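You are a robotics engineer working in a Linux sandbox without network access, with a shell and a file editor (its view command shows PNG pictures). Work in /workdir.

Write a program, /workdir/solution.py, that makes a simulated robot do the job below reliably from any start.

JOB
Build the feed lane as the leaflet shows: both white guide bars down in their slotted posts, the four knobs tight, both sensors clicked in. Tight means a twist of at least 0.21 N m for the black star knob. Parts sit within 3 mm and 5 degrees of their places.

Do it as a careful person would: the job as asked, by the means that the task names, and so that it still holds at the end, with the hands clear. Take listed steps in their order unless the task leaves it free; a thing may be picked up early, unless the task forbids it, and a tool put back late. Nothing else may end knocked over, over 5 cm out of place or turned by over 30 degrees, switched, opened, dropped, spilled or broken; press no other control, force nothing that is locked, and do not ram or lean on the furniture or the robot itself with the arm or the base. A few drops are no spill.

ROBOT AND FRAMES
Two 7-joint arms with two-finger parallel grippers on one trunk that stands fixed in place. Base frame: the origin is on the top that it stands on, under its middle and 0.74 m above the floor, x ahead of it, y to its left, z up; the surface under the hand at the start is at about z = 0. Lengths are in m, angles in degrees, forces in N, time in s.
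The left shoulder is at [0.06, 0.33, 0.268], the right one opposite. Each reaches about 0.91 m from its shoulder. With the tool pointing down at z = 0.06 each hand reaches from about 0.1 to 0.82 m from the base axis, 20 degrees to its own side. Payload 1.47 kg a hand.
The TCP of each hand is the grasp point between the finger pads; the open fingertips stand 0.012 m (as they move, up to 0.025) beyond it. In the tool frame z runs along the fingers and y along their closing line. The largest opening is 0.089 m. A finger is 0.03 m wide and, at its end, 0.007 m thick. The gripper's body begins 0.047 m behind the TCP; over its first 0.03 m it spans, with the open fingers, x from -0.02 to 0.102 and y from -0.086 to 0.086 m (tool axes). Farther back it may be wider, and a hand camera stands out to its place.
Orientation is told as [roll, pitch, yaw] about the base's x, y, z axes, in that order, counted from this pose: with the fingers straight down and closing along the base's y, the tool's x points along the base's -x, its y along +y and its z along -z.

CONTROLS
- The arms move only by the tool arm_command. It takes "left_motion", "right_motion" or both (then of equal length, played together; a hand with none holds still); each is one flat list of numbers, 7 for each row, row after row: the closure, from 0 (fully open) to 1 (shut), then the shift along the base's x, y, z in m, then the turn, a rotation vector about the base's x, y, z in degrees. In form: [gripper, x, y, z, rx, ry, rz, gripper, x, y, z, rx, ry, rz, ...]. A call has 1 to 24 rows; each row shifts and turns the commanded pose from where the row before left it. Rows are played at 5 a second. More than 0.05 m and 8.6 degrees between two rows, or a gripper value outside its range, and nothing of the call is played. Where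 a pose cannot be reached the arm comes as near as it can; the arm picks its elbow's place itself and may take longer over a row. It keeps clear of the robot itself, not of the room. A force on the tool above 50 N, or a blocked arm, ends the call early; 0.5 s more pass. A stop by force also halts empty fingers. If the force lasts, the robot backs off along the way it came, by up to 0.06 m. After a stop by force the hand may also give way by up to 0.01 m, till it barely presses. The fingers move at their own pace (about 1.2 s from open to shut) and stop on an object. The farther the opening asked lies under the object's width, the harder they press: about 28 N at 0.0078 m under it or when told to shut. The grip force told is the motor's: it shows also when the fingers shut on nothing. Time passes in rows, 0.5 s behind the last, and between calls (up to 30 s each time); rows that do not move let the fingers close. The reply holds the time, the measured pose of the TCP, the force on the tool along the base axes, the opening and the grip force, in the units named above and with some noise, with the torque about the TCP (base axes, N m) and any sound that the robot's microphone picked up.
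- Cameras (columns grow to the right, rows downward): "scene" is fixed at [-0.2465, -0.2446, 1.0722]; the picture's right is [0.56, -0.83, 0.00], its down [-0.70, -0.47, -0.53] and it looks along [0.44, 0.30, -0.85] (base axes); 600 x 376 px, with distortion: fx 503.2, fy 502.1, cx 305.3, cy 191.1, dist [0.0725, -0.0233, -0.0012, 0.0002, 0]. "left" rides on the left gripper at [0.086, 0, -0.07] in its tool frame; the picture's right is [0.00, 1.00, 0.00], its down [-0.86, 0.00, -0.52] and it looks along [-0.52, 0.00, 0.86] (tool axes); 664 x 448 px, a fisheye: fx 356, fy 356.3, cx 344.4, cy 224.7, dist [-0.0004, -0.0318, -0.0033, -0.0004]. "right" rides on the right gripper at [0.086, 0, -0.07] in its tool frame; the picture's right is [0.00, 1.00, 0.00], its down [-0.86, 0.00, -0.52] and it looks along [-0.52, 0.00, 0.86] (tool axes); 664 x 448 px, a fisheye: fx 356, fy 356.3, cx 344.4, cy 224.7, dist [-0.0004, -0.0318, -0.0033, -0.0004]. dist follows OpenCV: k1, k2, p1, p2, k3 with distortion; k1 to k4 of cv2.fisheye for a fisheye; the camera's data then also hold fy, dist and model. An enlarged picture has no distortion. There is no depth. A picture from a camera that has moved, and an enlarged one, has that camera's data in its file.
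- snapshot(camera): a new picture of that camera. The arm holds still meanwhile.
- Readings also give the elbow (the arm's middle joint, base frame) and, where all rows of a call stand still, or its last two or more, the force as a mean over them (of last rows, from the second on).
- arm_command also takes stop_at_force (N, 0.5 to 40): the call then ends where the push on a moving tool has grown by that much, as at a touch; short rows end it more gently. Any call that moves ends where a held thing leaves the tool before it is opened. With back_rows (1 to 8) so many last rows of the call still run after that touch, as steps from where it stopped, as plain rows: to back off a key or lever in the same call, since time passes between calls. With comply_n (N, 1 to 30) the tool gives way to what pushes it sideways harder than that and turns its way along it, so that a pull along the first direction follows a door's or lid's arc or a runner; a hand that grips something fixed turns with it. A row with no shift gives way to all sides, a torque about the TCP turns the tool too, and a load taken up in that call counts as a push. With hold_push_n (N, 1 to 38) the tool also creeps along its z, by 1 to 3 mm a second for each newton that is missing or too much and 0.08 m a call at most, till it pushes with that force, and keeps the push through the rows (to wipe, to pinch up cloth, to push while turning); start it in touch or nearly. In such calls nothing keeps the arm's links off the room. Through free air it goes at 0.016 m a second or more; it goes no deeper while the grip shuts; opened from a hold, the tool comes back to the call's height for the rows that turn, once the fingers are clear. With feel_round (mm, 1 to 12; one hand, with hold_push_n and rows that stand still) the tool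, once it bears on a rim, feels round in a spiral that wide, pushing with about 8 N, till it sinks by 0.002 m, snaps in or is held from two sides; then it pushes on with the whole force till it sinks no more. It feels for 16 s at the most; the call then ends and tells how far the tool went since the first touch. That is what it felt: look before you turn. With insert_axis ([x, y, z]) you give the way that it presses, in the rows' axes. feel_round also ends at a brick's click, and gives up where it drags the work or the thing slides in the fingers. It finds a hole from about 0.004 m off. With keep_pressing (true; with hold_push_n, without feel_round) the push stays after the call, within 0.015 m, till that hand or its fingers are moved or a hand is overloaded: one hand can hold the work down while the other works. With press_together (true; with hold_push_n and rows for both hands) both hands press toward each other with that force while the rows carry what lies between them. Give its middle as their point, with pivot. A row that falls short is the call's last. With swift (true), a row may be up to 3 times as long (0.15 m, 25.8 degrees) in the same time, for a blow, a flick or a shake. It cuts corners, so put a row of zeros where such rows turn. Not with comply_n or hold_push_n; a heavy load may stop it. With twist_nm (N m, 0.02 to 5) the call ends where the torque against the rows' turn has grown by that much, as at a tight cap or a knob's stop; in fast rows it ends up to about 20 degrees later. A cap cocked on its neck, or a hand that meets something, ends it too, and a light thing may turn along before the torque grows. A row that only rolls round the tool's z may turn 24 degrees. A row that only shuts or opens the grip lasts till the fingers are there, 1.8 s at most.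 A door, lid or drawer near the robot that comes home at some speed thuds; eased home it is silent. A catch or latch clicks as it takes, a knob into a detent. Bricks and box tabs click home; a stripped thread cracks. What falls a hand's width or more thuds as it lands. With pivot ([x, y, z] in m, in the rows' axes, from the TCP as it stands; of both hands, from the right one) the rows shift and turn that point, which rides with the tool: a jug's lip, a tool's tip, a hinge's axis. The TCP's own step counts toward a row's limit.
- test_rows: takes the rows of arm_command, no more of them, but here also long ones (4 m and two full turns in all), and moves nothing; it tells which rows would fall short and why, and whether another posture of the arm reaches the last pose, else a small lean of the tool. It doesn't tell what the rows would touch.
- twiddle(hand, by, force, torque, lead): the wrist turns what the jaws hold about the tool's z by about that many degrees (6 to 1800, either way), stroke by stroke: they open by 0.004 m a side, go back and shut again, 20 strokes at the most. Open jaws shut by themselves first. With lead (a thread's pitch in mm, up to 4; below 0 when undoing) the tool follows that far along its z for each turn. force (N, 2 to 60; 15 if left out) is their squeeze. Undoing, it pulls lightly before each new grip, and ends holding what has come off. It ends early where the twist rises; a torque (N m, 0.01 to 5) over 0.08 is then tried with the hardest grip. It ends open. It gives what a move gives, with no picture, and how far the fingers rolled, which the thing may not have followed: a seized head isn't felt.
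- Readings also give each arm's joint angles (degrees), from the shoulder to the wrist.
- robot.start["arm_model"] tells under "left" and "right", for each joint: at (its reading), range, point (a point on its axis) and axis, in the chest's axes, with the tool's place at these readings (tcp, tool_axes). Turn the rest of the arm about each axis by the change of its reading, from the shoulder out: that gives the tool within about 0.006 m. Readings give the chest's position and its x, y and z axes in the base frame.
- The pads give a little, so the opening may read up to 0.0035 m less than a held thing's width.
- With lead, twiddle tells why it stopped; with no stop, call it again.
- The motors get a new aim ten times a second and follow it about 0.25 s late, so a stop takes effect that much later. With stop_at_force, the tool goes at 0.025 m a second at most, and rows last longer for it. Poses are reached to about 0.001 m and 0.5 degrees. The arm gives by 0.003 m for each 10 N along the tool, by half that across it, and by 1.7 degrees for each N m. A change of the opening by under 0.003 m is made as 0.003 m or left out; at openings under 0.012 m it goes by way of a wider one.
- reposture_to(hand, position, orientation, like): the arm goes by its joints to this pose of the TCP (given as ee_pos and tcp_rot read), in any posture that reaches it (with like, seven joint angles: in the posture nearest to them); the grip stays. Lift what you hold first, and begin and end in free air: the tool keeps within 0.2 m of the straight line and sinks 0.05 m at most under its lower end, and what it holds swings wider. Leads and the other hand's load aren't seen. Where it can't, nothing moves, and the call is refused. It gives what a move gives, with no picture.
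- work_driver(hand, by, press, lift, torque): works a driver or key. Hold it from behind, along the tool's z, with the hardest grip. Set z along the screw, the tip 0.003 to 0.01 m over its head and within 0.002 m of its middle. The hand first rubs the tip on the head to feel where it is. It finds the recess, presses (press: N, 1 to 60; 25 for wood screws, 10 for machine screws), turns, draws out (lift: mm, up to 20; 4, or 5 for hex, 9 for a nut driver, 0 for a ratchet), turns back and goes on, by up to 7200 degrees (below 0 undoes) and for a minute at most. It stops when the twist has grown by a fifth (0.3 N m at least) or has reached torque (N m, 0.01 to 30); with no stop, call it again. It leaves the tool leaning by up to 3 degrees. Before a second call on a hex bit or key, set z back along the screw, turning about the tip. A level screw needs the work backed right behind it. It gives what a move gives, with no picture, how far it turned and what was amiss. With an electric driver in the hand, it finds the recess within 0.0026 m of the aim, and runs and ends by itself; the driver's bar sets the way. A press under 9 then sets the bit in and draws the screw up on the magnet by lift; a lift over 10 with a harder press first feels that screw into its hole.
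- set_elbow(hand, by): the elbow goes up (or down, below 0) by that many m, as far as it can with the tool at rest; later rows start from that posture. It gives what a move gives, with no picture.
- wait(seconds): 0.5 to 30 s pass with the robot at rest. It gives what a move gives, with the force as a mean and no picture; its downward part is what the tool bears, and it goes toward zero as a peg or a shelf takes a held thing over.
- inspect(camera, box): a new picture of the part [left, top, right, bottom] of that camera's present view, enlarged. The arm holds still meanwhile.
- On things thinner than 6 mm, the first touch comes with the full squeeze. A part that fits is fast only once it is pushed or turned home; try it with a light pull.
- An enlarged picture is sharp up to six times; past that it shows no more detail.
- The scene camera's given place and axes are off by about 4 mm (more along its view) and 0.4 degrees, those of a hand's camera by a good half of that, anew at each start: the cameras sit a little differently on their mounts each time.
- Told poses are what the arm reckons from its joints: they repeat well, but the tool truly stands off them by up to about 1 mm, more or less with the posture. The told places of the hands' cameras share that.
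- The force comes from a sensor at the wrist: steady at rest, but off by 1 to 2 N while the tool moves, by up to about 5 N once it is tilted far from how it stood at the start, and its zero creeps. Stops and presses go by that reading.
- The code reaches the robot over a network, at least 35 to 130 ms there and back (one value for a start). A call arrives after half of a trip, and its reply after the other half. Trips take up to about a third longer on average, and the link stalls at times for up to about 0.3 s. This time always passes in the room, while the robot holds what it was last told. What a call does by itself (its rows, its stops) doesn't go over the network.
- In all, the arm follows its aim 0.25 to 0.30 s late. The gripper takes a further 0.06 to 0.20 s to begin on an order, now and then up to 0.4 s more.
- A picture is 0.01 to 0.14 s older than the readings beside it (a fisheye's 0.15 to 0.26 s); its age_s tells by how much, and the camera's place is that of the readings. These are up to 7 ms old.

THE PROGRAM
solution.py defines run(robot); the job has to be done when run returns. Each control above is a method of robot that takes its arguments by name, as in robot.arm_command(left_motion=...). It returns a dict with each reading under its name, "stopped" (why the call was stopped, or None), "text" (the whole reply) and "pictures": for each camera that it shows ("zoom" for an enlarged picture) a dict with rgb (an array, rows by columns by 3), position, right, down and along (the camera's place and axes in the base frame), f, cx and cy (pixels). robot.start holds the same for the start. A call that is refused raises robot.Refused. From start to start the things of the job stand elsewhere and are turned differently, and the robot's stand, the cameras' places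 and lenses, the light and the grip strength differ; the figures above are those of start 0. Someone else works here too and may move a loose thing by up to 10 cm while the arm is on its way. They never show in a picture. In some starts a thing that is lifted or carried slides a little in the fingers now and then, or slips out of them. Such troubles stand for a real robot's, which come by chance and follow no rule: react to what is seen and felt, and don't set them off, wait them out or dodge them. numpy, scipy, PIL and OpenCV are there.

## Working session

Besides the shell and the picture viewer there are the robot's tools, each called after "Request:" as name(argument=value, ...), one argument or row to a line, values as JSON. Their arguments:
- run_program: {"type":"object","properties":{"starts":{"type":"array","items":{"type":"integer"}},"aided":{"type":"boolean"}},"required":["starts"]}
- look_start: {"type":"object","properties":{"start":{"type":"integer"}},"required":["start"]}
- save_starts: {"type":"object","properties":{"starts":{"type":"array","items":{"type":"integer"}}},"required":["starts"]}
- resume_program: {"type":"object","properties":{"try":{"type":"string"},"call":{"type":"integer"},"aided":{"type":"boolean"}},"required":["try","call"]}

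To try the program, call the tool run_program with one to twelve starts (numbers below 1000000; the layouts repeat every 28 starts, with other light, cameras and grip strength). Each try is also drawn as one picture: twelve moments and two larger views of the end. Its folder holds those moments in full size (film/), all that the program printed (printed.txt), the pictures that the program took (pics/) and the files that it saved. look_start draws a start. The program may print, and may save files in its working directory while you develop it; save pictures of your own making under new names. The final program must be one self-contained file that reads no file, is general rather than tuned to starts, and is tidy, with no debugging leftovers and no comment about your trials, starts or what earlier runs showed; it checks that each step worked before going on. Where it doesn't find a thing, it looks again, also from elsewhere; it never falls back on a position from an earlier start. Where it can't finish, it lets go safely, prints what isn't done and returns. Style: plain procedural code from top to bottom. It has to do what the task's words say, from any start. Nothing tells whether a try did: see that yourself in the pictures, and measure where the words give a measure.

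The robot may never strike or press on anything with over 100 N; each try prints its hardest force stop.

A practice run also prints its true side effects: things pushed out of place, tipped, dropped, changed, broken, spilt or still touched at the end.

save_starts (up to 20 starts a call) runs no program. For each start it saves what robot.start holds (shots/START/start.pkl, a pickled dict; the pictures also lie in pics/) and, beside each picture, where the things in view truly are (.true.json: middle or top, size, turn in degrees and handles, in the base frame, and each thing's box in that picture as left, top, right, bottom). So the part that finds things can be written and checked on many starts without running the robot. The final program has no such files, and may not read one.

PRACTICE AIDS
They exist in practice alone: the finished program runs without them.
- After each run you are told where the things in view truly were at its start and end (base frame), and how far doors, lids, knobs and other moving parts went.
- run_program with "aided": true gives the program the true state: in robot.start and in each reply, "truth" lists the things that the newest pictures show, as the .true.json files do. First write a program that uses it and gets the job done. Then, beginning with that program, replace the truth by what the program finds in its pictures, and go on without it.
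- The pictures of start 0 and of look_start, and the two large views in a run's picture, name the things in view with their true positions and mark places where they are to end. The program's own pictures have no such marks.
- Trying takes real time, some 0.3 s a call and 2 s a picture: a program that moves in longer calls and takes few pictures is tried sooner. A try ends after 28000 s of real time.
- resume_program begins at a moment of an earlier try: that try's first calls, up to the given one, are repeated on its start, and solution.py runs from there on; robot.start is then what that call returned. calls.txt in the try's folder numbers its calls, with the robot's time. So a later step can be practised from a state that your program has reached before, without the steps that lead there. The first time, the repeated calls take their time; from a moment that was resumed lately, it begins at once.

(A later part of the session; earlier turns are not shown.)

```bash
cd /workdir; cat src/h_plan.py
```

```text
# ------------------------------------------------------------------ planning grasps

ORDER = ("strip", "block", "post", "bar", "bridge", "knob", "sensor")
CLEAR_HEIGHT = LAYER + 0.03
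ALL_ROUND = range(0, 360, 30)
SYMMETRIES = {"post": (0,), "knob": ALL_ROUND, "sensor": ALL_ROUND}
# Ways to hold a part for fitting: its kind, the turns about its z at which the fingers close on it, its width there,
# the tool's tilts, where the fingertips go (along the tool's x, and up), and a cost.
GRIPS = [("strip", (0, 180), 0.018, (0, 15, -15), (0.04, -0.002), 0),
         ("block", (90, 270), 0.0216, (0, 15, -15), (0, 0.013), 0),
         ("post", (0, 180), 0.034, (0, 15, -15, 30, -30), (0, 0.022), 0),
         ("post", (90, 270), 0.04, (15, -15, 30, -30), (0, 0.022), 2),      # a tilted pad spans the slot
         ("bar", (0, 180), 0.0216, (0, 15, -15), (0, 0.013), 0),
         ("bridge", (90, 270), 0.044, (0, 15, -15), (0, -0.004), 0),
         ("knob", ALL_ROUND, 0.03, (0,), (0, -0.004), 0),
         ("sensor", ALL_ROUND, 0.021, (0, 45, -45, 55, -55), (0, 0.005), 0)]


def seats(kind):
    """Where the parts of a kind belong, in the plate's frame."""
    middle = POCKET_FLOOR + SHAPES[kind].half[2]
    post_top = POCKET_FLOOR + 2 * SHAPES["post"].half[2]
    bridge_top = post_top + 2 * SHAPES["bridge"].half[2]
    return {"strip": [flat(x, 0, middle, 90) for x in (-0.02, 0.02)],
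            "block": [flat(0, -0.165, middle, 90)],
            "post": [flat(x, y, middle, -90 * np.sign(y)) for x, y in CORNERS * (0.052, 0.159)],
            "bar": [flat(x, 0, PLATE_TOP + SHAPES["bar"].half[2], 90) for x in (0.052, -0.052)],
            "bridge": [flat(0, y, (post_top + bridge_top) / 2, 90) for y in (-0.166, 0.166)],
            "knob": [flat(x, y, bridge_top + SHAPES["knob"].half[2]) for x, y in STUDS],
            "sensor": [flat(0, y, bridge_top + 0.003) for y in (-0.166, 0.166)]}[kind]


def tilted_tool(tips, tilt, width):
    """The tool with its fingertips at a point, closing along y and tilted about that line."""
    return pose(tips, (0, tilt, 0)) @ DOWN @ pose((0, 0, -tip_reach(width)))


def seat_grasps(kind):
    """Ways to hold a part while it is fitted, as poses of the tool in the part's frame."""
    found = []
    for _, turns, width, tilts, (along, height), cost in (grip for grip in GRIPS if grip[0] == kind):
        for tilt, turn in product(tilts, turns):
            if kind == "sensor":        # the pads stay off the flange
                tips = (0, 0, height - 0.001 * bool(tilt) + 0.0077 * abs(np.tan(np.radians(tilt))))
            else:                       # the pads' lower corner stays at one height
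                tips = (-along, 0, height + 0.0135 * abs(np.sin(np.radians(tilt))))
            found.append(SimpleNamespace(tool=flat(yaw=turn) @ tilted_tool(tips, tilt, width), width=width, cost=cost))
    return found


def bench_grasps(kind, rest):
    """Ways to hold a thing that rests at that pose, for moving it about the bench."""
    half, found = SHAPES[kind].half, []
    round_about_z = SHAPES[kind].spins and abs(rest[2, 2]) > 0.9
    for T in [rest @ flat(yaw=turn) for turn in (range(0, 180, 30) if round_about_z else (0,))]:
        top = T[2, 3] + np.abs(T[2, :3]) @ half
        height = max(top - 0.03, max(2 * T[2, 3] - top, 0) + 0.0025)
        for axis in (1,) if round_about_z else range(3):
            width = 2 * half[axis]
            if width > 0.07 or abs(T[2, axis]) > 0.3 or (kind, axis) == ("post", 0) and abs(T[2, 2]) > 0.9:
                continue
            heading = np.degrees(np.arctan2(T[1, axis], T[0, axis]))
            holds = list(product(range(-60, 61, 15), (0, 0.007, -0.007), (height,)))
            if kind == "strip":     # only an end of it may stand clear of the plate; rolling it takes a shallow hold
                holds += product((0, 15, -15), (0, 0.11, -0.11), (height, top - 0.0065))
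            if kind == "post" and fallen(kind, T):      # a steep tilt is possible only near its ends
                holds += product((30, -30, 45, -45, 60, -60), (0.025, -0.025), (height,))
            for turn, (tilt, aside, level) in product((90, -90), holds):
                lean = np.sin(np.radians(tilt))
                tips = (aside - (0.012 if kind == "knob" else 0.008) * lean, 0, level + 0.0135 * abs(lean))
                tool = inv(rest) @ flat(*T[:2, 3], 0, heading + turn) @ tilted_tool(tips, tilt, width)
                if (box_gaps(carry(tool, HOUSING[:, :3]), [(pose(), half)]) - HOUSING[:, 3]).min() > 0.004:
                    found.append(SimpleNamespace(tool=tool, width=width, cost=100 * (abs(aside) + level - height) + 20 * width))
    return found


def slant_of(T):
    return np.degrees(np.arccos(np.clip(-T[2, 2], -1, 1)))


def backed(T, distance):
    return T @ pose((0, 0, -distance))


def cleared(T, spheres):
    """T raised until the spheres, given in its frame, are over everything on the bench."""
    return raised(T, max(CLEAR_HEIGHT - (carry(T, spheres[:, :3])[:, 2] - spheres[:, 3]).min(), 0.002))


def hand_room(poses, gripper, boxes):
    """The least gap that the hand keeps on its way through the poses; it may skim the bench."""
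    steps = [poses[0]] + [T for A, B in zip(poses, poses[1:]) for T in between(A, B, 0.012, 5)]
    middles, radii = np.array([carry(T, gripper[:, :3]) for T in steps]), gripper[:, 3]
    columns = np.vstack([cell.mast] + [arm.spheres[arm.links == 0] for arm in cell.arms.values()])
    return min((box_gaps(middles, boxes) - radii).min(), 10 * (middles[..., 2] - radii).min(),
               sphere_gap(middles, guarded(gripper), columns[:, :3], columns[:, 3]).min() - SELF_ROOM)


def setbacks(hand, move):
    """How often this move has gone wrong before."""
    differences = [apart(T, move.tool) for failed, T in cell.setbacks if failed == hand]
    return sum(distance < 0.03 and angle < 20 for distance, angle in differences)


def strain(hand, move):
    """Grows as a move comes too near to the shoulder or to the end of the arm's reach, and with each setback."""
    distances = wrist_reach(hand, move)
    return np.inf if distances.max() > 0.72 else \
        30 * max(distances.max() - 0.6, 0.25 - distances.min(), 0) + distances.mean() + 4 * setbacks(hand, move)


def near_boxes(part, T):
    return [(B, half) for B, half in obstacles(part) if box_gaps(T[None, :3, 3], [(B, half + (0, 0, 1))])[0] < 0.4]


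def lookout(start, points):
    """The nearest pose, level with `start`, from which the hand's camera has the points in view."""
    poses = [nudged(start, unit(start[:3, 0] * (1, 1, 0)) * shift) for shift in np.arange(0, 0.11, 0.015)]
    return next((T for T in poses if project(lens_at(HANDS[0], T), points)[:, 1].min() > 20), poses[-1])


def pick_move(part, grasp, T):
    """How the hand looks at a part at pose T, comes to it and leaves with it; None if it has no room."""
    tool = T @ grasp.tool
    if slant_of(tool) > 62:
        return None
    load, boxes = load_spheres(part.kind, inv(grasp.tool)), near_boxes(part, tool)
    spares = (0.018, 0.012, 0.008, 0.005)[:4 if part.kind == "strip" else 3]
    if hand_room([tool], hand_spheres(grasp.width + spares[-1]), boxes) < 0.0015:
        return None
    for spare, back in product(spares, (0.04, 0.11)):
        gripper, out = hand_spheres(grasp.width + spare), backed(tool, back)
        start, loaded = cleared(out, gripper), np.vstack([gripper, load])
        room = hand_room([start, out, tool], gripper, boxes)
        if room < (0.0015 if spare < 0.01 else 0.004):
            continue
        lifts = [raised(tool, 0.01), cleared(tool, loaded)]
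        if slant_of(tool) > 5 and hand_room(lifts, loaded, boxes) < 0.001:
            lifts = [lifts[0], raised(out, 0.01), cleared(out, loaded)]
            if hand_room(lifts, load, boxes) < 0.001:
                continue
        return SimpleNamespace(poses=[lookout(start, corners_of(part.kind, T)), start, out, tool, *lifts], tool=tool,
                               gap=grasp.width + spare, grasp=grasp, boxes=boxes, routes={},
                               cost=grasp.cost + slant_cost(tool) - 200 * min(room, 0.012) - 50 * spare)
    return None


def place_move(part, grasp, T):
    """How the hand sets a part down at pose T and leaves it; None if it has no room."""
    tool = T @ grasp.tool
    if slant_of(tool) > 62:
        return None
    gripper, boxes = hand_spheres(grasp.width + 0.008), near_boxes(part, tool)
    start = cleared(tool, np.vstack([gripper, load_spheres(part.kind, inv(grasp.tool))]))
    poses = [start, tool, backed(tool, 0.04), cleared(backed(tool, 0.04), gripper)]
    room = hand_room(poses, gripper, boxes)
    return None if room < 0.001 else SimpleNamespace(poses=poses, tool=tool, gap=grasp.width + 0.008, goal=T, boxes=boxes,
                                                     routes={}, cost=slant_cost(tool) - 100 * min(room, 0.012))


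def slant_cost(tool):
    return slant_of(tool) / 15 + (slant_of(tool) / 30) ** 2


def route_of(hand, move, near=None):
    if hand not in move.routes:
        move.routes[hand] = plan_route(hand, move, near)
    return move.routes[hand]


def easiest(options, tries=30):
    """The routes of the option (cost, hand, moves) that is cheapest with the arm's postures counted in, or None."""
    def least_cost(option):
        cost, hand, moves = option
        return cost + sum(getattr(move.routes[hand], "cost", np.inf) for move in moves if hand in move.routes)

    best, least = None, np.inf
    for _ in range(min(tries, len(options))):
        options = sorted(options, key=least_cost)
        _, hand, moves = option = options.pop(0)
        if least_cost(option) >= least - 0.5:
            break
        routes = [route_of(hand, moves[0])]
        routes += [route_of(hand, move, routes[0].way[-1]) for move in moves[1:] if routes[0]]
        if least_cost(option) < least:
            best, least = routes, least_cost(option)
    return best


def picks_of(part, grasps, T):
    """The hands and moves that can take a part from pose T, the easiest first."""
    moves = [move for move in (pick_move(part, grasp, T) for grasp in grasps) if move]
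    options = [(move.cost + strain(hand, move), hand, move) for move in moves for hand in HANDS if setbacks(hand, move) < 2]
    return sorted((option for option in options if np.isfinite(option[0])), key=lambda option: option[0])


def turned_copies(kind, T):
    return [T @ flat(yaw=turn) for turn in SYMMETRIES.get(kind, (0, 180))]


def plan_transfer(part, picks, goals, tries=30):
    """The easiest of the picks after which the same hand can set the part down at one of the goals."""
    options = []
    for cost, hand, pick in picks:
        for place in filter(None, (place_move(part, pick.grasp, goal) for goal in goals)):
            turn = apart(pick.tool, place.tool)[1]
            options.append((cost + place.cost + strain(hand, place) + turn / 200, hand, (pick, place)))
    routes = easiest(options, tries)
    return routes and SimpleNamespace(route=routes[0], goals=goals, cost=sum(route.cost for route in routes))


def plan_fitting(part, T, seat, tries=30):
    return plan_transfer(part, picks_of(part, seat_grasps(part.kind), T), turned_copies(part.kind, seat), tries)


def free_spots(part, target, boxes):
    """Places on the bench that are clear of the boxes, those between the arms and toward the target first."""
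    xs, ys = np.arange(0.13, cell.wall_x - 0.14, 0.015), cell.plate[1, 3] + np.arange(-0.54, 0.55, 0.015)
    points = np.stack(np.meshgrid(xs, ys, [0.005]), axis=-1).reshape(-1, 3)
    room = box_gaps(points, boxes) - np.sort(SHAPES[part.kind].half)[1 - (part.kind == "bar")]
    columns = np.array([(0.03, 0, 0)] + [arm.points[0] * (1, 1, 0) for arm in cell.arms.values()])
    crowding = np.maximum(0.2 - norm(points[:, None] - columns, axis=2).min(axis=1), 0)
    cost = np.abs(points[:, 1] - target[1] / 3) + 0.3 * np.abs(points[:, 0] - 0.3) + 2 * crowding - 5 * np.minimum(room, 0.07)
    chosen, (spacing, count) = [], (0.04, 80) if part.kind == "strip" else (0.08, 10)       # a strip fits at few of them
    for k in np.argsort(cost):
        if room[k] > 0.02 and len(chosen) < count and all(norm(points[k, :2] - c) > spacing for c in chosen):
            chosen.append(points[k, :2])
    return chosen


def levelled(part):
    """How a part would rest on the bench with the side down that it has down now."""
    up = np.argmax(np.abs(part.pose[2, :3]))
    level = Rotation.align_vectors([np.sign(part.pose[2, up]) * np.array([0, 0, 1])], [part.pose[:3, up]])[0]
    return nudged(part.pose, (0, 0, SHAPES[part.kind].half[up]) - part.pose[:3, 3], level.as_rotvec(degrees=True))


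def free_poses(part, target, rests=None, keep_out=()):
    """Poses on free bench in these rests, or else upright and as the part rests now. They keep off the robot's columns
    and the places where things were lost."""
    rests = rests or SHAPES[part.kind].rests[:1] + [levelled(part)] * int(part.pose[2, 2] < 0.9)
    columns = [(pose(arm.points[0] * (1, 1, 0)), np.array([0.07, 0.07, 0.3])) for arm in cell.arms.values()]
    boxes = obstacles(part) + columns + [box((-0.12, -0.055, 0), (0.08, 0.055, 0.3)), *keep_out]
    boxes += [(pose(T[:3, 3] * (1, 1, 0)), np.array([0.08, 0.08, 0.1])) for T in cell.lost.values()]
    poses = [flat(*spot, 0, yaw) @ rest for spot in free_spots(part, target, boxes)
             for rest in rests for yaw in (0, 90, 180, 270, 45, 135, 225, 315)]
    return [T for T in poses if room_for(part.kind, T, boxes) > 0.018 and
            (np.abs(corners_of(part.kind, T)[:, :2] - cell.bench.mean(axis=0)) < np.ptp(cell.bench, axis=0) / 2).all()]


def reachable_picks(part, T):
    """Yields a few different picks that can be made of a part that rests at pose T."""
    counts = {}
    for option in picks_of(part, seat_grasps(part.kind) + bench_grasps(part.kind, T), T)[:160]:
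        _, hand, move = option
        sort = hand, T[2, 2] < 0.9 and move.grasp.tool[2, 2] < -0.4
        if counts.get(sort, 0) < 3 and route_of(hand, move):
            counts[sort] = counts.get(sort, 0) + 1 / max(route_of(hand, move).cost - 1, 1)
            yield option


def can_take(part, T):
    return any(reachable_picks(part, T))


def at_its_turn(planner, part, *arguments):
    """Plans for the time when all the kinds that come before this part are fitted."""
    parts, earlier = cell.parts, ORDER[:ORDER.index(part.kind)]
    cell.parts = [p for p in parts if p.kind not in earlier] + \
        [SimpleNamespace(kind=kind, pose=cell.plate @ T, seat=n) for kind in earlier for n, T in enumerate(seats(kind))]
    plan = planner(part, *arguments)
    cell.parts = parts
    return plan


def plan_relay(part, seat, keep_out):
    """A transfer to a place on the bench from which the part can go to its seat; its cost counts both ways."""
    picks, plans = list(reachable_picks(part, part.pose)), []
    for T in free_poses(part, seat[:3, 3], None, keep_out) if picks else ():
        plan = plan_transfer(part, picks, [T], 10)
        onward = plan and at_its_turn(plan_fitting, part, T, seat, 4)
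        if onward:
            plan.cost += onward.cost + (T[2, 2] < 0.9)
            plans.append(plan)
            if min(p.cost for p in plans) < 1 + len(plans):
                break
    return min(plans, key=lambda p: p.cost, default=None)


def can_right(part, T):
    """Whether a part that lies at pose T is easy to take in a hold in which it can be stood up."""
    upright = [flat(*T[:2, 3], 0, yaw) @ SHAPES[part.kind].rests[0] for yaw in (0, 90, 180, 270)]
    grasps = [grasp for grasp in bench_grasps(part.kind, T) if any(place_move(part, grasp, goal) for goal in upright)]
    return any(getattr(route_of(hand, move), "cost", np.inf) < 3 for _, hand, move in picks_of(part, grasps, T)[:4])


def plan_righting(part, seat):
    """A transfer that stands a fallen part up; failing that, one that lays it where that can be done.
    An upturned knob is first laid on its side; a strip is tipped over its edge."""
    form, best, least = SHAPES[part.kind], None, np.inf
    picks = picks_of(part, seat_grasps(part.kind) + bench_grasps(part.kind, part.pose), part.pose)
    if part.kind == "strip":
        rests = [lying(0.014, (37 * np.sign(part.pose[2, 1]), 0, 0))]
    else:
        rests = [form.falls[0] if part.pose[2, 2] < -0.9 else form.rests[0], levelled(part)]
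    for rest, drawback in zip(rests, (0, 12)):
        if least > drawback + 2:
            goals = free_poses(part, seat[:3, 3], [rest])
            if abs(rest[2, 2]) < 0.7:
                goals = islice((T for T in goals if can_right(part, T)), 4)
            if part.pose[2, 2] < -0.9 and not drawback:
                goals = (copy for T in goals for copy in turned_copies(part.kind, T))
            suited = sorted(picks, key=lambda option: option[0] + slant_cost(rest @ option[2].grasp.tool))
            plan = plan_transfer(part, suited[:40], list(goals)[:48], 80)
            if plan and plan.cost + drawback < least:
                best, least = plan, plan.cost + drawback
    return best


def slides(part, boxes):
    """Free straight ways for a low part to slide, the most promising first; a strip slides only lengthwise."""
    here, found = room_for(part.kind, part.pose, boxes), []
    lengthwise = [yaw_of(part.pose) + way + skew for way in (0, 180) for skew in (0, 2, -2, 3.5, -3.5)]
    headings = lengthwise if part.kind == "strip" else range(0, 360, 15)
    for length, heading in product((0.03, 0.055, 0.08, 0.1, 0.12, 0.14), headings):
        shift = length * flat(yaw=heading)[:3, 0]
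        rooms = [room_for(part.kind, nudged(part.pose, k * shift), boxes) for k in np.linspace(0.1, 1, 10)]
        if min(rooms) > min(here, 0.004) - 0.001:
            found.append((0.2 * length - min(rooms[-1], 0.04), heading, shift))
    return [option[1:] for option in sorted(found, key=lambda option: option[0])]


def push_starts(part, heading, boxes):
    """Where the shut fingers can stand behind a part to push it that way: a cost, the pose and the gap to the part.
    They push with the flat of a finger or, if need be, their edges; near the bench or, if need be, from over the plate."""
    gripper, steps, body = hand_spheres(0), np.arange(0.18, 0, -0.002), [(part.pose, SHAPES[part.kind].half)]
    inward, found = flat(yaw=heading)[:3, 0], []

    def gaps(T):
        return box_gaps(carry(T, gripper[:, :3]) - steps[:, None, None] * inward, body) - gripper[:, 3]

    manners = [(90, 0.003, 0), (0, 0.003, 2), (90, PLATE_TOP + 0.0025, 3)][:1 if part.kind == "strip" else 3]
    for (side, level, cost), flip, lean, tilt in product(manners, (0, 180), (0, 20, -20, 40, -40), (0, 20, -20, 40, -40, 55, -55)):
        tool = flat(*part.pose[:2, 3], 0, heading + side + flip) @ pose(turn=(lean, 0, 0)) @ pose(turn=(0, tilt, 0)) @ DOWN
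        if slant_of(tool) > 57 or part.kind == "strip" and lean and tilt:       # a corner would steer it aside
            continue
        tool = raised(tool, level - (carry(tool, gripper[:, :3])[:, 2] - gripper[:, 3]).min())
        tool = nudged(tool, -tool[:3, 2] * (1, 1, 0) * (level + 0.009 - tool[2, 3]) / tool[2, 2])
        for aside in 0.004 * np.array([0, 1, -1, 2, -2, 3, -3]):
            T = nudged(tool, aside * np.cross(inward, (0, 0, 1)))
            touch, sphere = next(iter(np.argwhere(gaps(T) < 0)), (0, 0))
            start = min(np.cumprod(gaps(backed(T, back)).min(axis=1) > 0.003).sum() for back in (0, 0.015, 0.03, 0.045)) - 1
            if start < 0 or not 0 < touch - start < 16 or gripper[sphere, 2] < -0.01:
                break
            T = nudged(T, -inward * steps[start])
            if hand_room([T], gripper, boxes) > 0.002:
                found.append((cost + slant_cost(T) + 100 * abs(aside), T, steps[start] - steps[touch]))
                break
    return found


def push_move(tool, shift, boxes):
    """How the shut fingers come down to a pose, go on by a shift and leave; None if they have no room."""
    gripper, out = hand_spheres(0), backed(tool, 0.045)
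    poses = [cleared(out, gripper), out, tool, *(nudged(T, shift) for T in (tool, out, cleared(out, gripper)))]
    return None if hand_room(poses, gripper, boxes) < 0.002 else SimpleNamespace(
        poses=poses, tool=tool, gap=0, boxes=boxes, routes={})


def plan_push(part):
    """A route to push a low part over the bench to where it can be taken, or None."""
    boxes, starts, best, least = near_boxes(part, part.pose), {}, None, np.inf
    low = corners_of(part.kind, part.pose)[:, 2].max() < 0.043
    for tried, (heading, shift) in enumerate(slides(part, boxes) if low else ()):
        if least < 4 + tried / 3:
            break
        if heading not in starts:
            starts[heading] = push_starts(part, heading, boxes)
        moves = [(cost, push_move(T, shift + gap * unit(shift), boxes)) for cost, T, gap in starts[heading]]
        options = [(cost + strain(hand, move), hand, (move,))
                   for cost, move in moves if move for hand in HANDS if not setbacks(hand, move)]
        pick = options and next(reachable_picks(part, nudged(part.pose, shift)), None)
        routes = pick and easiest(options, 60)
        if routes:
            cost = next(c for c, move in moves if move is routes[0].move) / 2 + routes[0].cost + route_of(*pick[1:]).cost
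            if cost < least:
                best, least = routes[0], cost
    return best


def plan_reach(part, height, gap, tilts=(0,), swing=0):
    """A route that takes the TCP down on a fitted part's axis, till the fingertips are at a height over its middle,
    with room to swing that far each way."""
    options = []
    for yaw, tilt in product(range(0, 360, 15), tilts):
        tool = part.pose @ flat(yaw=yaw) @ tilted_tool((0, 0, height + 0.0135 * abs(np.sin(np.radians(tilt)))), tilt, gap)
        tool[:2, 3] = part.pose[:2, 3]
        poses = [cleared(tool, hand_spheres(gap))] + [nudged(tool, turn=(0, 0, k * swing)) for k in (0, 1, -1)]
        move = SimpleNamespace(poses=poses, tool=tool, gap=gap, boxes=near_boxes(part, tool), routes={})
        if hand_room(poses, hand_spheres(gap), move.boxes) > 0.001:
            options += [(strain(hand, move) + slant_cost(tool) + apart(tcp(hand), tool)[0] +
                         apart(tcp(hand), tool)[1] / 200, hand, (move,)) for hand in HANDS]
    routes = easiest(options, 100)
    if not routes:
        cell.setbacks = []
        raise Trouble(f"the {part.kind} cannot be reached on its seat")
    return routes[0]
```

```bash
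cd /workdir; cat src/i_work.py
```

```text
# ------------------------------------------------------------------ picking up and setting down

def feel_toward(hand, T, push, step):
    """A straight move that ends at a touch; tells whether it did."""
    touched = bool(play(hand, rows_through(hand, [T], step, 2) + still(hand), stop_at_force=push))
    check_hold(hand)
    return touched


def press(hand, push, rows=(), **options):
    """Creeps straight down until the tool pushes that hard, and keeps the push through the rows."""
    stopped = play(hand, still(hand, 2) + list(rows), hold_push_n=push, insert_axis=[0, 0, -1], **options)
    log("  pressed", push, options or "", (stopped or "")[:70], force(hand), extras())  # dbg
    check_hold(hand)


def slipped(hand):
    return bool(cell.held[hand]) and finger_gap(hand) < cell.held[hand].grasp.width - 0.006


def check_hold(hand):
    if slipped(hand):
        raise Trouble(f"the {cell.held[hand].kind} slipped out of the fingers")


def locate(part, pictures, slack):
    """Corrects a loose part's pose from close pictures; raises Trouble if it is not there any more."""
    spread = np.maximum(rest_spread(part.kind, part.pose, slack), (0, 0, 0.001, 0, 0, 0))
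    if part.kind == "sensor":
        spread[3:5] = 3 if part.pose[2, 2] < 0.9 else 0.5
    if part.kind == "bar" and slack < 0.002:        # from close by its ends are out of sight
        spread[0] = 0.0001
    frame = flat(*part.pose[:3, 3], yaw_of(part.pose))
    fit = refit(SHAPES[part.kind], part.pose, pictures, known_things(part), spread, 40, frame)
    log("locate", part.kind, carry(inv(frame), fit.pose[:3, 3]) * 1000, turn_between(part.pose, fit.pose), fit.support, fit.shares[:2], fit.doubt[:3] * 1000)  # dbg
    keep(pictures, "locate", part.kind, fit.pose)  # dbg
    if fit.support < max(0.75 * BELIEF[part.kind][1], 0.2) or fit.shares[:2].min() < 0.12:
        forget(part)
        raise Trouble(f"the {part.kind} is not where it was seen")
    part.pose = fit.pose


def look_again(hand, part):
    """Makes sure of a part, and of what lies round it, from where the hand hovers."""
    play(hand, still(hand))
    picture = snapshot(hand)
    try:
        locate(part, [picture], 0.003)
    finally:
        notice(picture)


def pick(part, route):
    hand, grasp = route.hand, route.move.grasp
    go_to(route)
    cell.closure[hand] = 1 - route.move.gap / FULL_GAP
    look_again(hand, part)
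    move = pick_move(part, grasp, part.pose)
    if not move:
        raise Trouble(f"there is no room round the {part.kind}")
    start, out, tool, *lifts = move.poses[1:]
    cell.closure[hand] = 1 - move.gap / FULL_GAP
    glide(hand, start, raised(out, 0.025))
    locate(part, [enlargement(hand, corners_of(part.kind, part.pose))], 0.001)
    tool, back = part.pose @ grasp.tool, apart(out, tool)[0]
    glide(hand, backed(tool, back))
    if feel_toward(hand, tool, 5, 0.005):
        forget(part)
        raise Trouble(f"the fingers met something on the way to the {part.kind}")
    offset, idle = carry(inv(tcp(hand)), tool[:3, 3]), torque(hand)
    set_gap(hand, grasp.width - 0.01)
    play(hand, still(hand, 2))
    log("grip", finger_gap(hand) * 1000, offset * 1000, force(hand))  # dbg
    if not -0.004 < finger_gap(hand) - grasp.width < 0.003:
        forget(part)
        raise Trouble(f"the fingers did not close on the {part.kind} as expected")
    if part.kind == "strip" and abs(finger_gap(hand) - grasp.width) > 0.001:        # it is 2 mm wider than high
        part.pose = part.pose @ pose(turn=(-90 if fallen(part.kind, part.pose) else 90, 0, 0))
        raise Trouble("the strip lies on another side than it seemed")
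    if part.kind in ("strip", "block", "bridge"):       # long things may have been moved lengthwise in the meantime
        locate(part, [snapshot(hand)], 0.001)
    part.grip, part.grasp, cell.held[hand] = pose(offset * (1, 0, 1)) @ inv(grasp.tool), grasp, part
    shift = tcp(hand) @ inv(move.tool)
    glide(hand, shift @ lifts[0], step=0.005)
    if part.kind == "bar" and norm(torque(hand) - idle) > 0.2:
        glide(hand, shift @ move.tool, step=0.005)
        forget(part)
        raise Trouble("the bar was not taken by its middle")
    glide(hand, *(shift @ T for T in lifts[1:]), step=0.02)
    check_hold(hand)


def shove(part, route):
    """Pushes a part over the bench with the shut fingers, and looks where it went."""
    hand, (_, out, tool, end, *_) = route.hand, route.move.poses
    go_to(route)
    cell.setbacks.append(cell.trying)
    glide(hand, out)
    if not feel_toward(hand, tool, 5, 0.005):
        jammed = feel_toward(hand, end, 8, 0.004)
        log("pushed", jammed, (tcp(hand)[:3, 3] - tool[:3, 3]) * 1000, force(hand))  # dbg
        glide(hand, nudged(tcp(hand), 0.004 * unit((tool - end)[:3, 3])))
    forget(part)
    rise(hand)
    survey([part.kind], everywhere=False)


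def measure_grip(hand, pictures):
    """Corrects the pose of the held part in the fingers, where it may have slid or turned."""
    part = cell.held[hand]
    form, things, tool = SHAPES[part.kind], known_things(part), tcp(hand)
    lengthwise = 0.02 if part.kind == "bar" else 1      # the ends of a held bar are out of sight
    fits = [refit(form, tool @ part.grip, pictures, things, (lengthwise * slide, 0.0005, slide, 0.3, turn, 0.3), starts, tool)
            for slide, turn, starts in ((0.001, 1, 24), (0.005, 6, 100))]
    fit = fits[1] if fits[1].support > fits[0].support + 0.05 else fits[0]
    change = inv(tool) @ fit.pose @ inv(part.grip)
    log("in hand", change[:3, 3] * 1000, turn_between(np.eye(4), change), np.array([f.support for f in fits]), fit.shares[:3])  # dbg
    keep(pictures, "grip", part.kind, fit.pose)  # dbg
    part.grip = inv(tool) @ fit.pose


def hover(hand, goal, height, more=()):
    """Holds the part that high over the goal, and measures how it sits in the fingers from pictures that also cover
    more points; gives the pictures. If it has turned far, the arm's way is planned anew."""
    part = cell.held[hand]
    for _ in range(3):
        glide(hand, raised(goal @ inv(part.grip), height))
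        pictures = [snapshot(hand), enlargement(hand, np.vstack([corners_of(part.kind, place_of(part)), *more]))]
        measure_grip(hand, pictures)
        if apart(inv(part.grip), part.grasp.tool)[1] < 10:
            return pictures
        log("turned in the fingers")  # dbg
        part.grasp = SimpleNamespace(tool=inv(part.grip), width=part.grasp.width)
        rise(hand)
        bring(hand, [goal])
    raise Trouble(f"the {part.kind} keeps turning in the fingers")


def let_go(hand):
    part = cell.held[hand]
    part.pose = place_of(part)
    set_gap(hand, part.grasp.width + 0.008)
    cell.held[hand] = None
    rise(hand)


def rise(hand):
    """Draws the hand up until it, and what it holds, is over everything on the bench."""
    step = 0.01 if cell.held[hand] else 0.03
    if cleared(tcp(hand), present_gripper(hand))[2, 3] > tcp(hand)[2, 3] + 0.015:
        glide(hand, raised(tcp(hand), 0.02) if cell.held[hand] else backed(tcp(hand), 0.04), step=0.01, slack=0.025)
        glide(hand, cleared(tcp(hand), present_gripper(hand)), step=step, slack=0.012)


def bring(hand, goals):
    """Carries the held part over one of the goals, and tells which."""
    part = cell.held[hand]
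    moves = filter(None, (place_move(part, part.grasp, goal) for goal in goals))
    options = [(move.cost + strain(hand, move) + apart(tcp(hand), move.tool)[1] / 200, hand, (move,)) for move in moves]
    routes = easiest(options, 80)
    if not routes:
        raise Trouble(f"the {part.kind} cannot be brought to its place")
    go_to(routes[0])
    check_hold(hand)
    return routes[0].move.goal


def set_down(hand, goals):
    """Puts the held part on the bench at one of the goals."""
    part, goal = cell.held[hand], bring(hand, goals)
    for height in (place_of(part)[2, 3] - goal[2, 3], 0.04):
        hover(hand, goal, height)
    tool = goal @ inv(part.grip)
    if feel_toward(hand, raised(tool, 0.012), 5, 0.005):
        raise Trouble(f"something lies where the {part.kind} was to be put")
    feel_toward(hand, raised(tool, -0.015), 3, 0.002)
    log("set down", (tcp(hand)[:3, 3] - tool[:3, 3]) * 1000)  # dbg
    let_go(hand)
    part.pose = goal


# ------------------------------------------------------------------ fitting

# How far above its seat a part can first meet what it goes on or into.
ENTRY = {"strip": 0.005, "block": 0.005, "post": 0.134, "bar": 0.1, "bridge": 0.029, "knob": 0.009, "sensor": 0.024}
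# How high a part may still seem to stand when it is down; the pockets are only 5 mm deep.
SEATED = {"strip": 0.0012, "block": 0.0022, "post": 0.0022, "bar": 0.006, "bridge": 0.004, "knob": 0.0035, "sensor": 0.004}
THREAD = 0.008      # how far a knob goes down as it is screwed on
TWIST, SWING = 0.35, 30     # N m to which a knob is tightened; degrees to each side of a stroke by hand


def measure_base(kind, pictures, near):
    """The shift that takes what a part goes on from where it is known to where these pictures show it."""
    form, T, things = PLATE, cell.plate, known_things()[1:]
    if kind == "sensor":
        bridge = min((p for p in cell.parts if p.kind == "bridge"), key=lambda p: norm(p.pose[:3, 3] - near))
        form, T, things = SHAPES["bridge"], bridge.pose, known_things(bridge)
    fit = refit(form, T, pictures, things, (0.001, 0.001, 0.001, 0.1, 0.1, 0.2), 40, pose(near))
    shift = fit.pose @ inv(T)
    log("base", (carry(shift, near) - near) * 1000, turn_between(np.eye(4), shift), fit.support, fit.doubt[:3] * 1000)  # dbg
    keep(pictures, "plate", "bridge" if kind == "sensor" else "plate", fit.pose)  # dbg
    return shift if fit.support > 0.25 else np.eye(4)


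def line_up(hand, goal):
    """Looks at the held part and at its place, and brings it just over the entry. Gives the tool's pose for the goal."""
    part = cell.held[hand]
    entry = ENTRY[part.kind]
    mouth = carry(goal, (0, 0, entry - SHAPES[part.kind].half[2]))
    pictures = hover(hand, goal, entry + 0.025, mouth + 0.03 * BOX_CORNERS[:4] * (1, 1, 0))
    if part.kind != "bar":          # a held bar hides the plate
        goal = measure_base(part.kind, pictures, mouth) @ goal
    tool = goal @ inv(part.grip)
    glide(hand, raised(tool, entry + 0.008), step=0.01)
    return tool


def height_over(hand, tool):
    return tcp(hand)[2, 3] - tool[2, 3]


def work_down(hand, goal):
    """Lowers the held part until it bears at the goal, feeling round wherever it catches."""
    kind = cell.held[hand].kind
    for _ in range(4):
        tool = line_up(hand, goal)
        if not feel_toward(hand, raised(tool, ENTRY[kind] - 0.02), 4, 0.002) and ENTRY[kind] > 0.016:
            feel_toward(hand, raised(tool, -0.01), 5, 0.004)
        log("sank", height_over(hand, tool) * 1000, force(hand))  # dbg
        before = np.inf
        while height_over(hand, tool) < before - 0.002:
            before = height_over(hand, tool)
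            for push, options in ((5, {}), (10, {"feel_round": 4})):
                press(hand, push, **options)
                log("  at", (tcp(hand)[:3, 3] - tool[:3, 3]) * 1000)  # dbg
                if height_over(hand, tool) < SEATED[kind]:
                    return
        glide(hand, raised(tcp(hand), ENTRY[kind] + 0.012 - height_over(hand, tool)), step=0.008, slack=0.02)
    raise Trouble(f"the {kind} does not go in")


def lower_bar(hand, goal):
    """Lowers a bar into both slots. An end that lands on its post twists the wrist; the bar is then moved away from it."""
    entry, stride, last = ENTRY["bar"], 0.002, 0
    for _ in range(7):
        tool = line_up(hand, goal)
        idle = torque(hand)
        glide(hand, raised(tool, entry - 0.004), step=0.002)
        lever = np.cross((0, 0, 1), torque(hand) - idle) @ goal[:3, 0]
        log("bar lever", lever, torque(hand) - idle, force(hand))  # dbg
        if abs(lever) < 0.13:
            for _ in range(7):
                feel_toward(hand, raised(tcp(hand), -0.008 - height_over(hand, tool)), 7, 0.004)
                log("sank", height_over(hand, tool) * 1000, force(hand), torque(hand) - idle)  # dbg
                if height_over(hand, tool) < SEATED["bar"]:
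                    return
                glide(hand, nudged(tcp(hand), 0.001 * unit(force(hand) * (1, 1, 0))))
            break
        stride, last = stride / 2 if lever * last < 0 else stride, lever
        goal = goal @ pose((-stride * np.sign(lever), 0, 0))
        glide(hand, raised(tcp(hand), entry + 0.015 - height_over(hand, tool)), step=0.008)
    raise Trouble("the bar does not go in")


def shows_colour(picture, kind, T):
    """Whether the top of a part at pose T has the part's colour, as far as the picture shows it."""
    form, eye = SHAPES[kind], picture.pose[:3, 3]
    marks = rectangle(-0.006, 0, 0.008, 0.01) if kind == "post" else CORNERS * np.maximum(0.4 * form.half, form.half - 0.008)[:2]
    pixels = to_top_view(eye, carry(T, np.c_[marks, np.full(4, form.half[2])]))[None]
    colours, free = colour_maps(picture)
    return not colours or (sample(np.float32(free & ~colours[form.colour]), pixels) > 0.5).sum() < 2


def check_seat(hand, part, goal):
    """Looks whether a part that was let go sits at the goal, and raises Trouble if not."""
    corners = corners_of(part.kind, goal)
    views = [[snapshot(hand), enlargement(hand, corners)]]
    if part.kind == "strip":        # its height shows only from the side
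        aside = view_from_above(goal[:3, 3] + (0.13, 0, 0), 0.27) or view_from_above(goal[:3, 3] - (0.13, 0, 0), 0.27)
        views += [[aside, enlargement(aside.hand, corners)]] if aside else []
    for view in views:
        back = inv(measure_base(part.kind, view, goal[:3, 3]))
        for picture in view:
            picture.pose, picture.fingers = back @ picture.pose, [(form, back @ T) for form, T in picture.fingers]
    pictures = sum(views, [])
    fit = refit(SHAPES[part.kind], goal, pictures, known_things(part), (0.001, 0.001, 0.003, 1, 1, 0.5), 60)
    shift, angle = fit.pose[:3, 3] - goal[:3, 3], apart(goal, fit.pose)[1]
    log("seat", part.kind, shift * 1000, turn_between(goal, fit.pose), fit.support, fit.doubt[:3] * 1000)  # dbg
    keep(pictures, "after", part.kind, fit.pose)  # dbg
    # An empty seat shares many edges with an angular part.
    if fit.support < 0.3 or not (SHAPES[part.kind].spins or all(shows_colour(view[0], part.kind, fit.pose) for view in views)):
        forget(part)
        raise Trouble(f"the {part.kind} is not on its seat")
    if part.kind == "strip":        # one end may ride on the pocket's rim
        shift[2] += SHAPES["strip"].half[0] * abs(fit.pose[2, 0])
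    if norm(shift[:2]) > 0.003 or shift[2] > SEATED[part.kind] + 0.0008 or angle > 5:
        part.pose = fit.pose if part.seat is None else goal
        raise Trouble(f"the {part.kind} does not sit right")


def fit_in(hand, goals, seat):
    """Puts the held part on its seat. Knobs and sensors have yet to be made fast after that."""
    part, goal = cell.held[hand], bring(hand, goals)
    resting = raised(goal, THREAD) if part.kind == "knob" else goal
    cell.heard = ""
    try:
        (lower_bar if part.kind == "bar" else work_down)(hand, resting)
    except Trouble:
        play(hand, still(hand, 4))
        if not slipped(hand):       # a part that slips out here may well drop into its seat
            raise
        log("slipped over the seat")  # dbg
    let_go(hand)
    check_seat(hand, part, resting)
    part.pose, part.seat, part.fast = goal, seat, part.kind != "knob" and (part.kind != "sensor" or "snap" in cell.heard)


def twiddle_down(hand):
    """Screws a knob down by rolling the wrist; tells whether it got tight."""
    top = tcp(hand)
    for _ in range(6):
        stopped = call("twiddle", hand=hand, by=1800, force=20, torque=TWIST, lead=1.25)
        cell.aim[hand] = tcp(hand)
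        log("twiddle", stopped, height_over(hand, top) * 1000, joints(hand), extras())  # dbg
        if stopped or height_over(hand, top) < -THREAD - 0.003:
            break
    return "twist" in (stopped or "")


def swing_down(hand, gap):
    """Screws a knob down by swinging the hand, which may be tilted, round it; tells whether it got tight."""
    def rows(opening, angle=0, count=1):
        return [[1 - opening / FULL_GAP, 0, 0, 0, 0, 0, angle / count]] * count

    for stroke in range(45):
        stopped = play(hand, rows(gap) + rows(gap, 2 * SWING if stroke else SWING, 8) + rows(gap) + rows(0.015)) or \
            play(hand, rows(0.015, -2 * SWING, 12), twist_nm=TWIST)
        if stopped:
            log("stroke", stroke, stopped[:80], finger_gap(hand) * 1000, torque(hand), force(hand))  # dbg
            return "torque grew" in stopped
    return False


def tighten(part):
    """Turns a knob that sits on its stud until it is down on the bridge and tight."""
    route = plan_reach(part, -0.008, 0.042, (0, 15, -15, 25, -25), SWING)
    hand, tool = route.hand, route.move.tool
    log("reach", hand, slant_of(tool), route.cost, route.way[-1])  # dbg
    go_to(route)
    set_gap(hand, route.move.gap)
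    upright = slant_of(tool) < 5
    if feel_toward(hand, raised(tool, 0.01 * upright), 5, 0.005):
        raise Trouble("the fingers met something on the way to the knob")
    tight = upright and twiddle_down(hand) or swing_down(hand, route.move.gap)
    set_gap(hand, route.move.gap)
    glide(hand, raised(tcp(hand), -height_over(hand, route.move.poses[0])), step=0.01, slack=0.02)
    check_seat(hand, part, part.pose)
    if not tight:
        raise Trouble("the knob is not tight yet")
    part.fast = True


def click_in(part):
    """Presses on a sensor that sits in its bridge until it snaps in."""
    route = plan_reach(part, SHAPES["sensor"].half[2], 0)
    hand, tool = route.hand, route.move.tool
    go_to(route)
    glide(hand, raised(tool, 0.012))
    feel_toward(hand, raised(tool, -0.004), 3, 0.002)
    log("touch", height_over(hand, tool) * 1000, force(hand), extras())  # dbg
    for push in (28, 37):
        if "snap" not in cell.heard:
            press(hand, push)
            log("  at", (tcp(hand)[:3, 3] - tool[:3, 3]) * 1000)  # dbg
    glide(hand, route.move.poses[0], step=0.01, slack=0.02)
    check_seat(hand, part, part.pose)
    if "snap" not in cell.heard:
        raise Trouble("the sensor did not click")
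    part.fast = True


# ------------------------------------------------------------------ the job

def open_seats(kind):
    taken = [part.seat for part in cell.parts if part.kind == kind]
    return sorted(((n, cell.plate @ T) for n, T in enumerate(seats(kind)) if n not in taken), key=lambda s: s[1][1, 3])


def move_out(part, seat, most_cost=np.inf, keep_out=()):
    """Takes a part to a better place on the bench, and stands it up if it has fallen; tells whether there was a way."""
    toppled = fallen(part.kind, part.pose)
    plan = plan_righting(part, seat) if toppled else plan_relay(part, seat, keep_out)
    if not plan or plan.cost > most_cost:
        return False
    log("relay", part.kind, plan.route.hand, part.pose[:3, 3], plan.goals[0][:3, 3], plan.goals[0][2, 2], slant_of(plan.route.move.tool), plan.cost)  # dbg
    pick(part, plan.route)
    set_down(plan.route.hand, plan.goals)
    if toppled:
        forget(part)
        survey([part.kind], everywhere=False)
    return True


def slide_out(part):
    route = plan_push(part)
    if route:
        log("push", part.kind, route.hand, part.pose[:3, 3], (route.move.poses[3] - route.move.tool)[:3, 3], route.move.tool[:3, 2], slant_of(route.move.tool), route.cost)  # dbg
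        shove(part, route)
    return bool(route)


def near(kind, T, part, distance):
    return room_for(kind, T, [(part.pose, SHAPES[part.kind].half)]) < distance


def clear_round(kind, spots, within=0.06):
    """Moves away one of the other parts that crowd a part of this kind at these poses; tells whether it did."""
    boxes = [(T, SHAPES[kind].half + within) for T in spots]
    crowd = sorted(((room_for(p.kind, p.pose, boxes), p) for p in loose() if p.kind in ORDER and p.kind != kind), key=lambda c: c[0])
    return any(move_out(part, open_seats(part.kind)[0][1], keep_out=boxes)
               for room, part in crowd if room < 0 and open_seats(part.kind))


def fit_next(kind):
    """Brings one more part of a kind to its seat, or nearer to it, or clears what is in its way."""
    for _ in range(2):
        survey([kind, *cell.lost], everywhere=not loose(kind))
    if not loose(kind):
        raise Impasse(f"no further {kind} is to be seen")
    parts, places = sorted(loose(kind), key=lambda part: part.pose[1, 3]), open_seats(kind)
    pairs = [(part, (seat, T)) for part, (seat, T) in list(zip(parts, places)) + list(product(parts, places))
             if not any(near(kind, T, p, 0.002) for p in loose() if p is not part)]
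    for part, (seat, T) in pairs:
        plan = not fallen(kind, part.pose) and plan_fitting(part, part.pose, T)
        if plan and plan.route.cost > 4 and move_out(part, T, plan.cost - 3):
            return
        if plan:
            log("plan", kind, plan.route.hand, part.pose[:3, 3], seat, slant_of(plan.route.move.tool), plan.cost)  # dbg
            pick(part, plan.route)
            fit_in(plan.route.hand, plan.goals, seat)
            return
    if not (any(move_out(part, T) for part, (_, T) in pairs) or any(slide_out(part) for part in parts) or
            clear_round(kind, [part.pose for part in parts] + [T for _, T in places]) or
            clear_round(kind, [part.pose for part in parts], 0.15)):
        cell.setbacks, cell.trying = [], None
        raise Trouble(f"no {kind} can be reached")


def clear_ahead(kind):
    """Moves away a later part that the growing lane would put out of reach; tells whether all is clear."""
    for part in loose():
        if part.sure and part.kind in ORDER[ORDER.index(kind) + 1:] and \
                room_for(part.kind, part.pose, cell.fixed[1:2]) < 0.15 and not at_its_turn(can_take, part, part.pose):
            log("ahead", part.kind, part.pose[:3, 3])  # dbg
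            if move_out(part, open_seats(part.kind)[0][1]) or slide_out(part) or \
                    any(clear_round(part.kind, [part.pose], within) for within in (0.06, 0.15)):
                return False
    return True


def recover(put_back):
    """After a trouble: brings both hands up, empty. What they hold goes to a free place, or back to where it was."""
    for hand in HANDS:
        part = cell.held[hand]
        play(hand, still(hand, 4))
        if slipped(hand):
            forget(part)
        if not cell.held[hand] and finger_gap(hand) > (1 - cell.closure[hand]) * FULL_GAP + 0.002:
            set_gap(hand, finger_gap(hand) + 0.009)
        rise(hand)
        if cell.held[hand]:
            set_down(hand, ([] if put_back else free_poses(part, tcp(hand)[:3, 3])) or [part.pose])


def attempt(step, *arguments):
    """Runs a step and, if it goes wrong, says why and makes the hands free again."""
    for action, given in [(step, arguments)] + [(recover, [put_back]) for put_back in (False, False, True, False, True)]:
        cell.trying = None
        try:
            return action(*given)
        except Trouble as trouble:
            print(f"Trouble: {trouble}.")
            cell.setbacks += [cell.trying] if cell.trying else []
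    raise Impasse("the hands could not be made free")


def setup(robot):
    cell.robot, cell.reply, cell.rng = robot, robot.start, np.random.default_rng(0)
    cell.parts, cell.lost, cell.lost_at, cell.setbacks, cell.trying, cell.heard = [], {}, None, [], None, ""
    cell.arms = {hand: build_arm(hand) for hand in HANDS}
    cell.mast = np.vstack([beads(*c) for c in MAST_CAPSULES])
    cell.closure = {hand: 0.0 for hand in HANDS}
    cell.held = {hand: None for hand in HANDS}
    cell.aim = {hand: tcp(hand) for hand in HANDS}
    cell.mount = {hand: np.eye(4) for hand in HANDS}
    cell.camera_place = {hand: carry(inv(tcp(hand)), robot.start["pictures"][hand]["position"]) for hand in HANDS}
    cell.lens = {hand: read_picture(hand, robot.start["pictures"][hand]) for hand in HANDS}
    # Until the plate is found, the leaflet and the walls are taken to be as near as they can be.
    cell.fixed = [box((0.44, -2, 0), (0.7, 2, 0.3))]
    cell.bench = np.array([(-0.1, -0.9), (0.66, 0.9)])
    cell.wall_x, cell.wall_y = 0.66, min(-0.48, (present_spheres("right")[0] @ (0, 1, 0, -1)).min() - 0.02)


def still_to_do(kind):
    return COUNTS[kind] - sum(part.fast for part in cell.parts if part.kind == kind)


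def build():
    for kind in ORDER:
        for _ in range(8 if kind in ("post", "bar") else 0):
            if attempt(clear_ahead, kind):
                break
        for _ in range(4 * COUNTS[kind] + 8):
            waiting = [part for part in cell.parts if part.seat is not None and not part.fast]
            checkpoint() if still_to_do(kind) else 0  # dbg
            if waiting:
                attempt(tighten if waiting[0].kind == "knob" else click_in, waiting[0])
            elif still_to_do(kind):
                attempt(fit_next, kind)
        if still_to_do(kind):
            raise Impasse(f"not every {kind} could be fitted")


def stand_back():
    """Empties the hands and takes them up, clear of the lane."""
    for hand, side in zip(HANDS, (1, -1)):
        if cell.held[hand]:
            play(hand, rows_through(hand, [raised(tcp(hand), -tcp(hand)[2, 3])], 0.005, 2), stop_at_force=3)
            let_go(hand)
        rise(hand)
        aim_camera(hand, np.array([0.35, 0.35 * side, 0]), 0.5, yaws_near(present_yaw(hand)))


def run(robot):
    setup(robot)
    for steps in ((find_plate, calibrate, lambda: survey(COUNTS), build), (stand_back,)):
        try:
            for step in steps:
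                step()
        except (Trouble, Impasse) as trouble:
            print(f"Stopped: {trouble}.")
    undone = [f"{still_to_do(kind)} of {COUNTS[kind]} {kind}s" for kind in ORDER if still_to_do(kind)]
    print("Not fitted: " + ", ".join(undone) + "." if undone else "The feed lane is built.")
```

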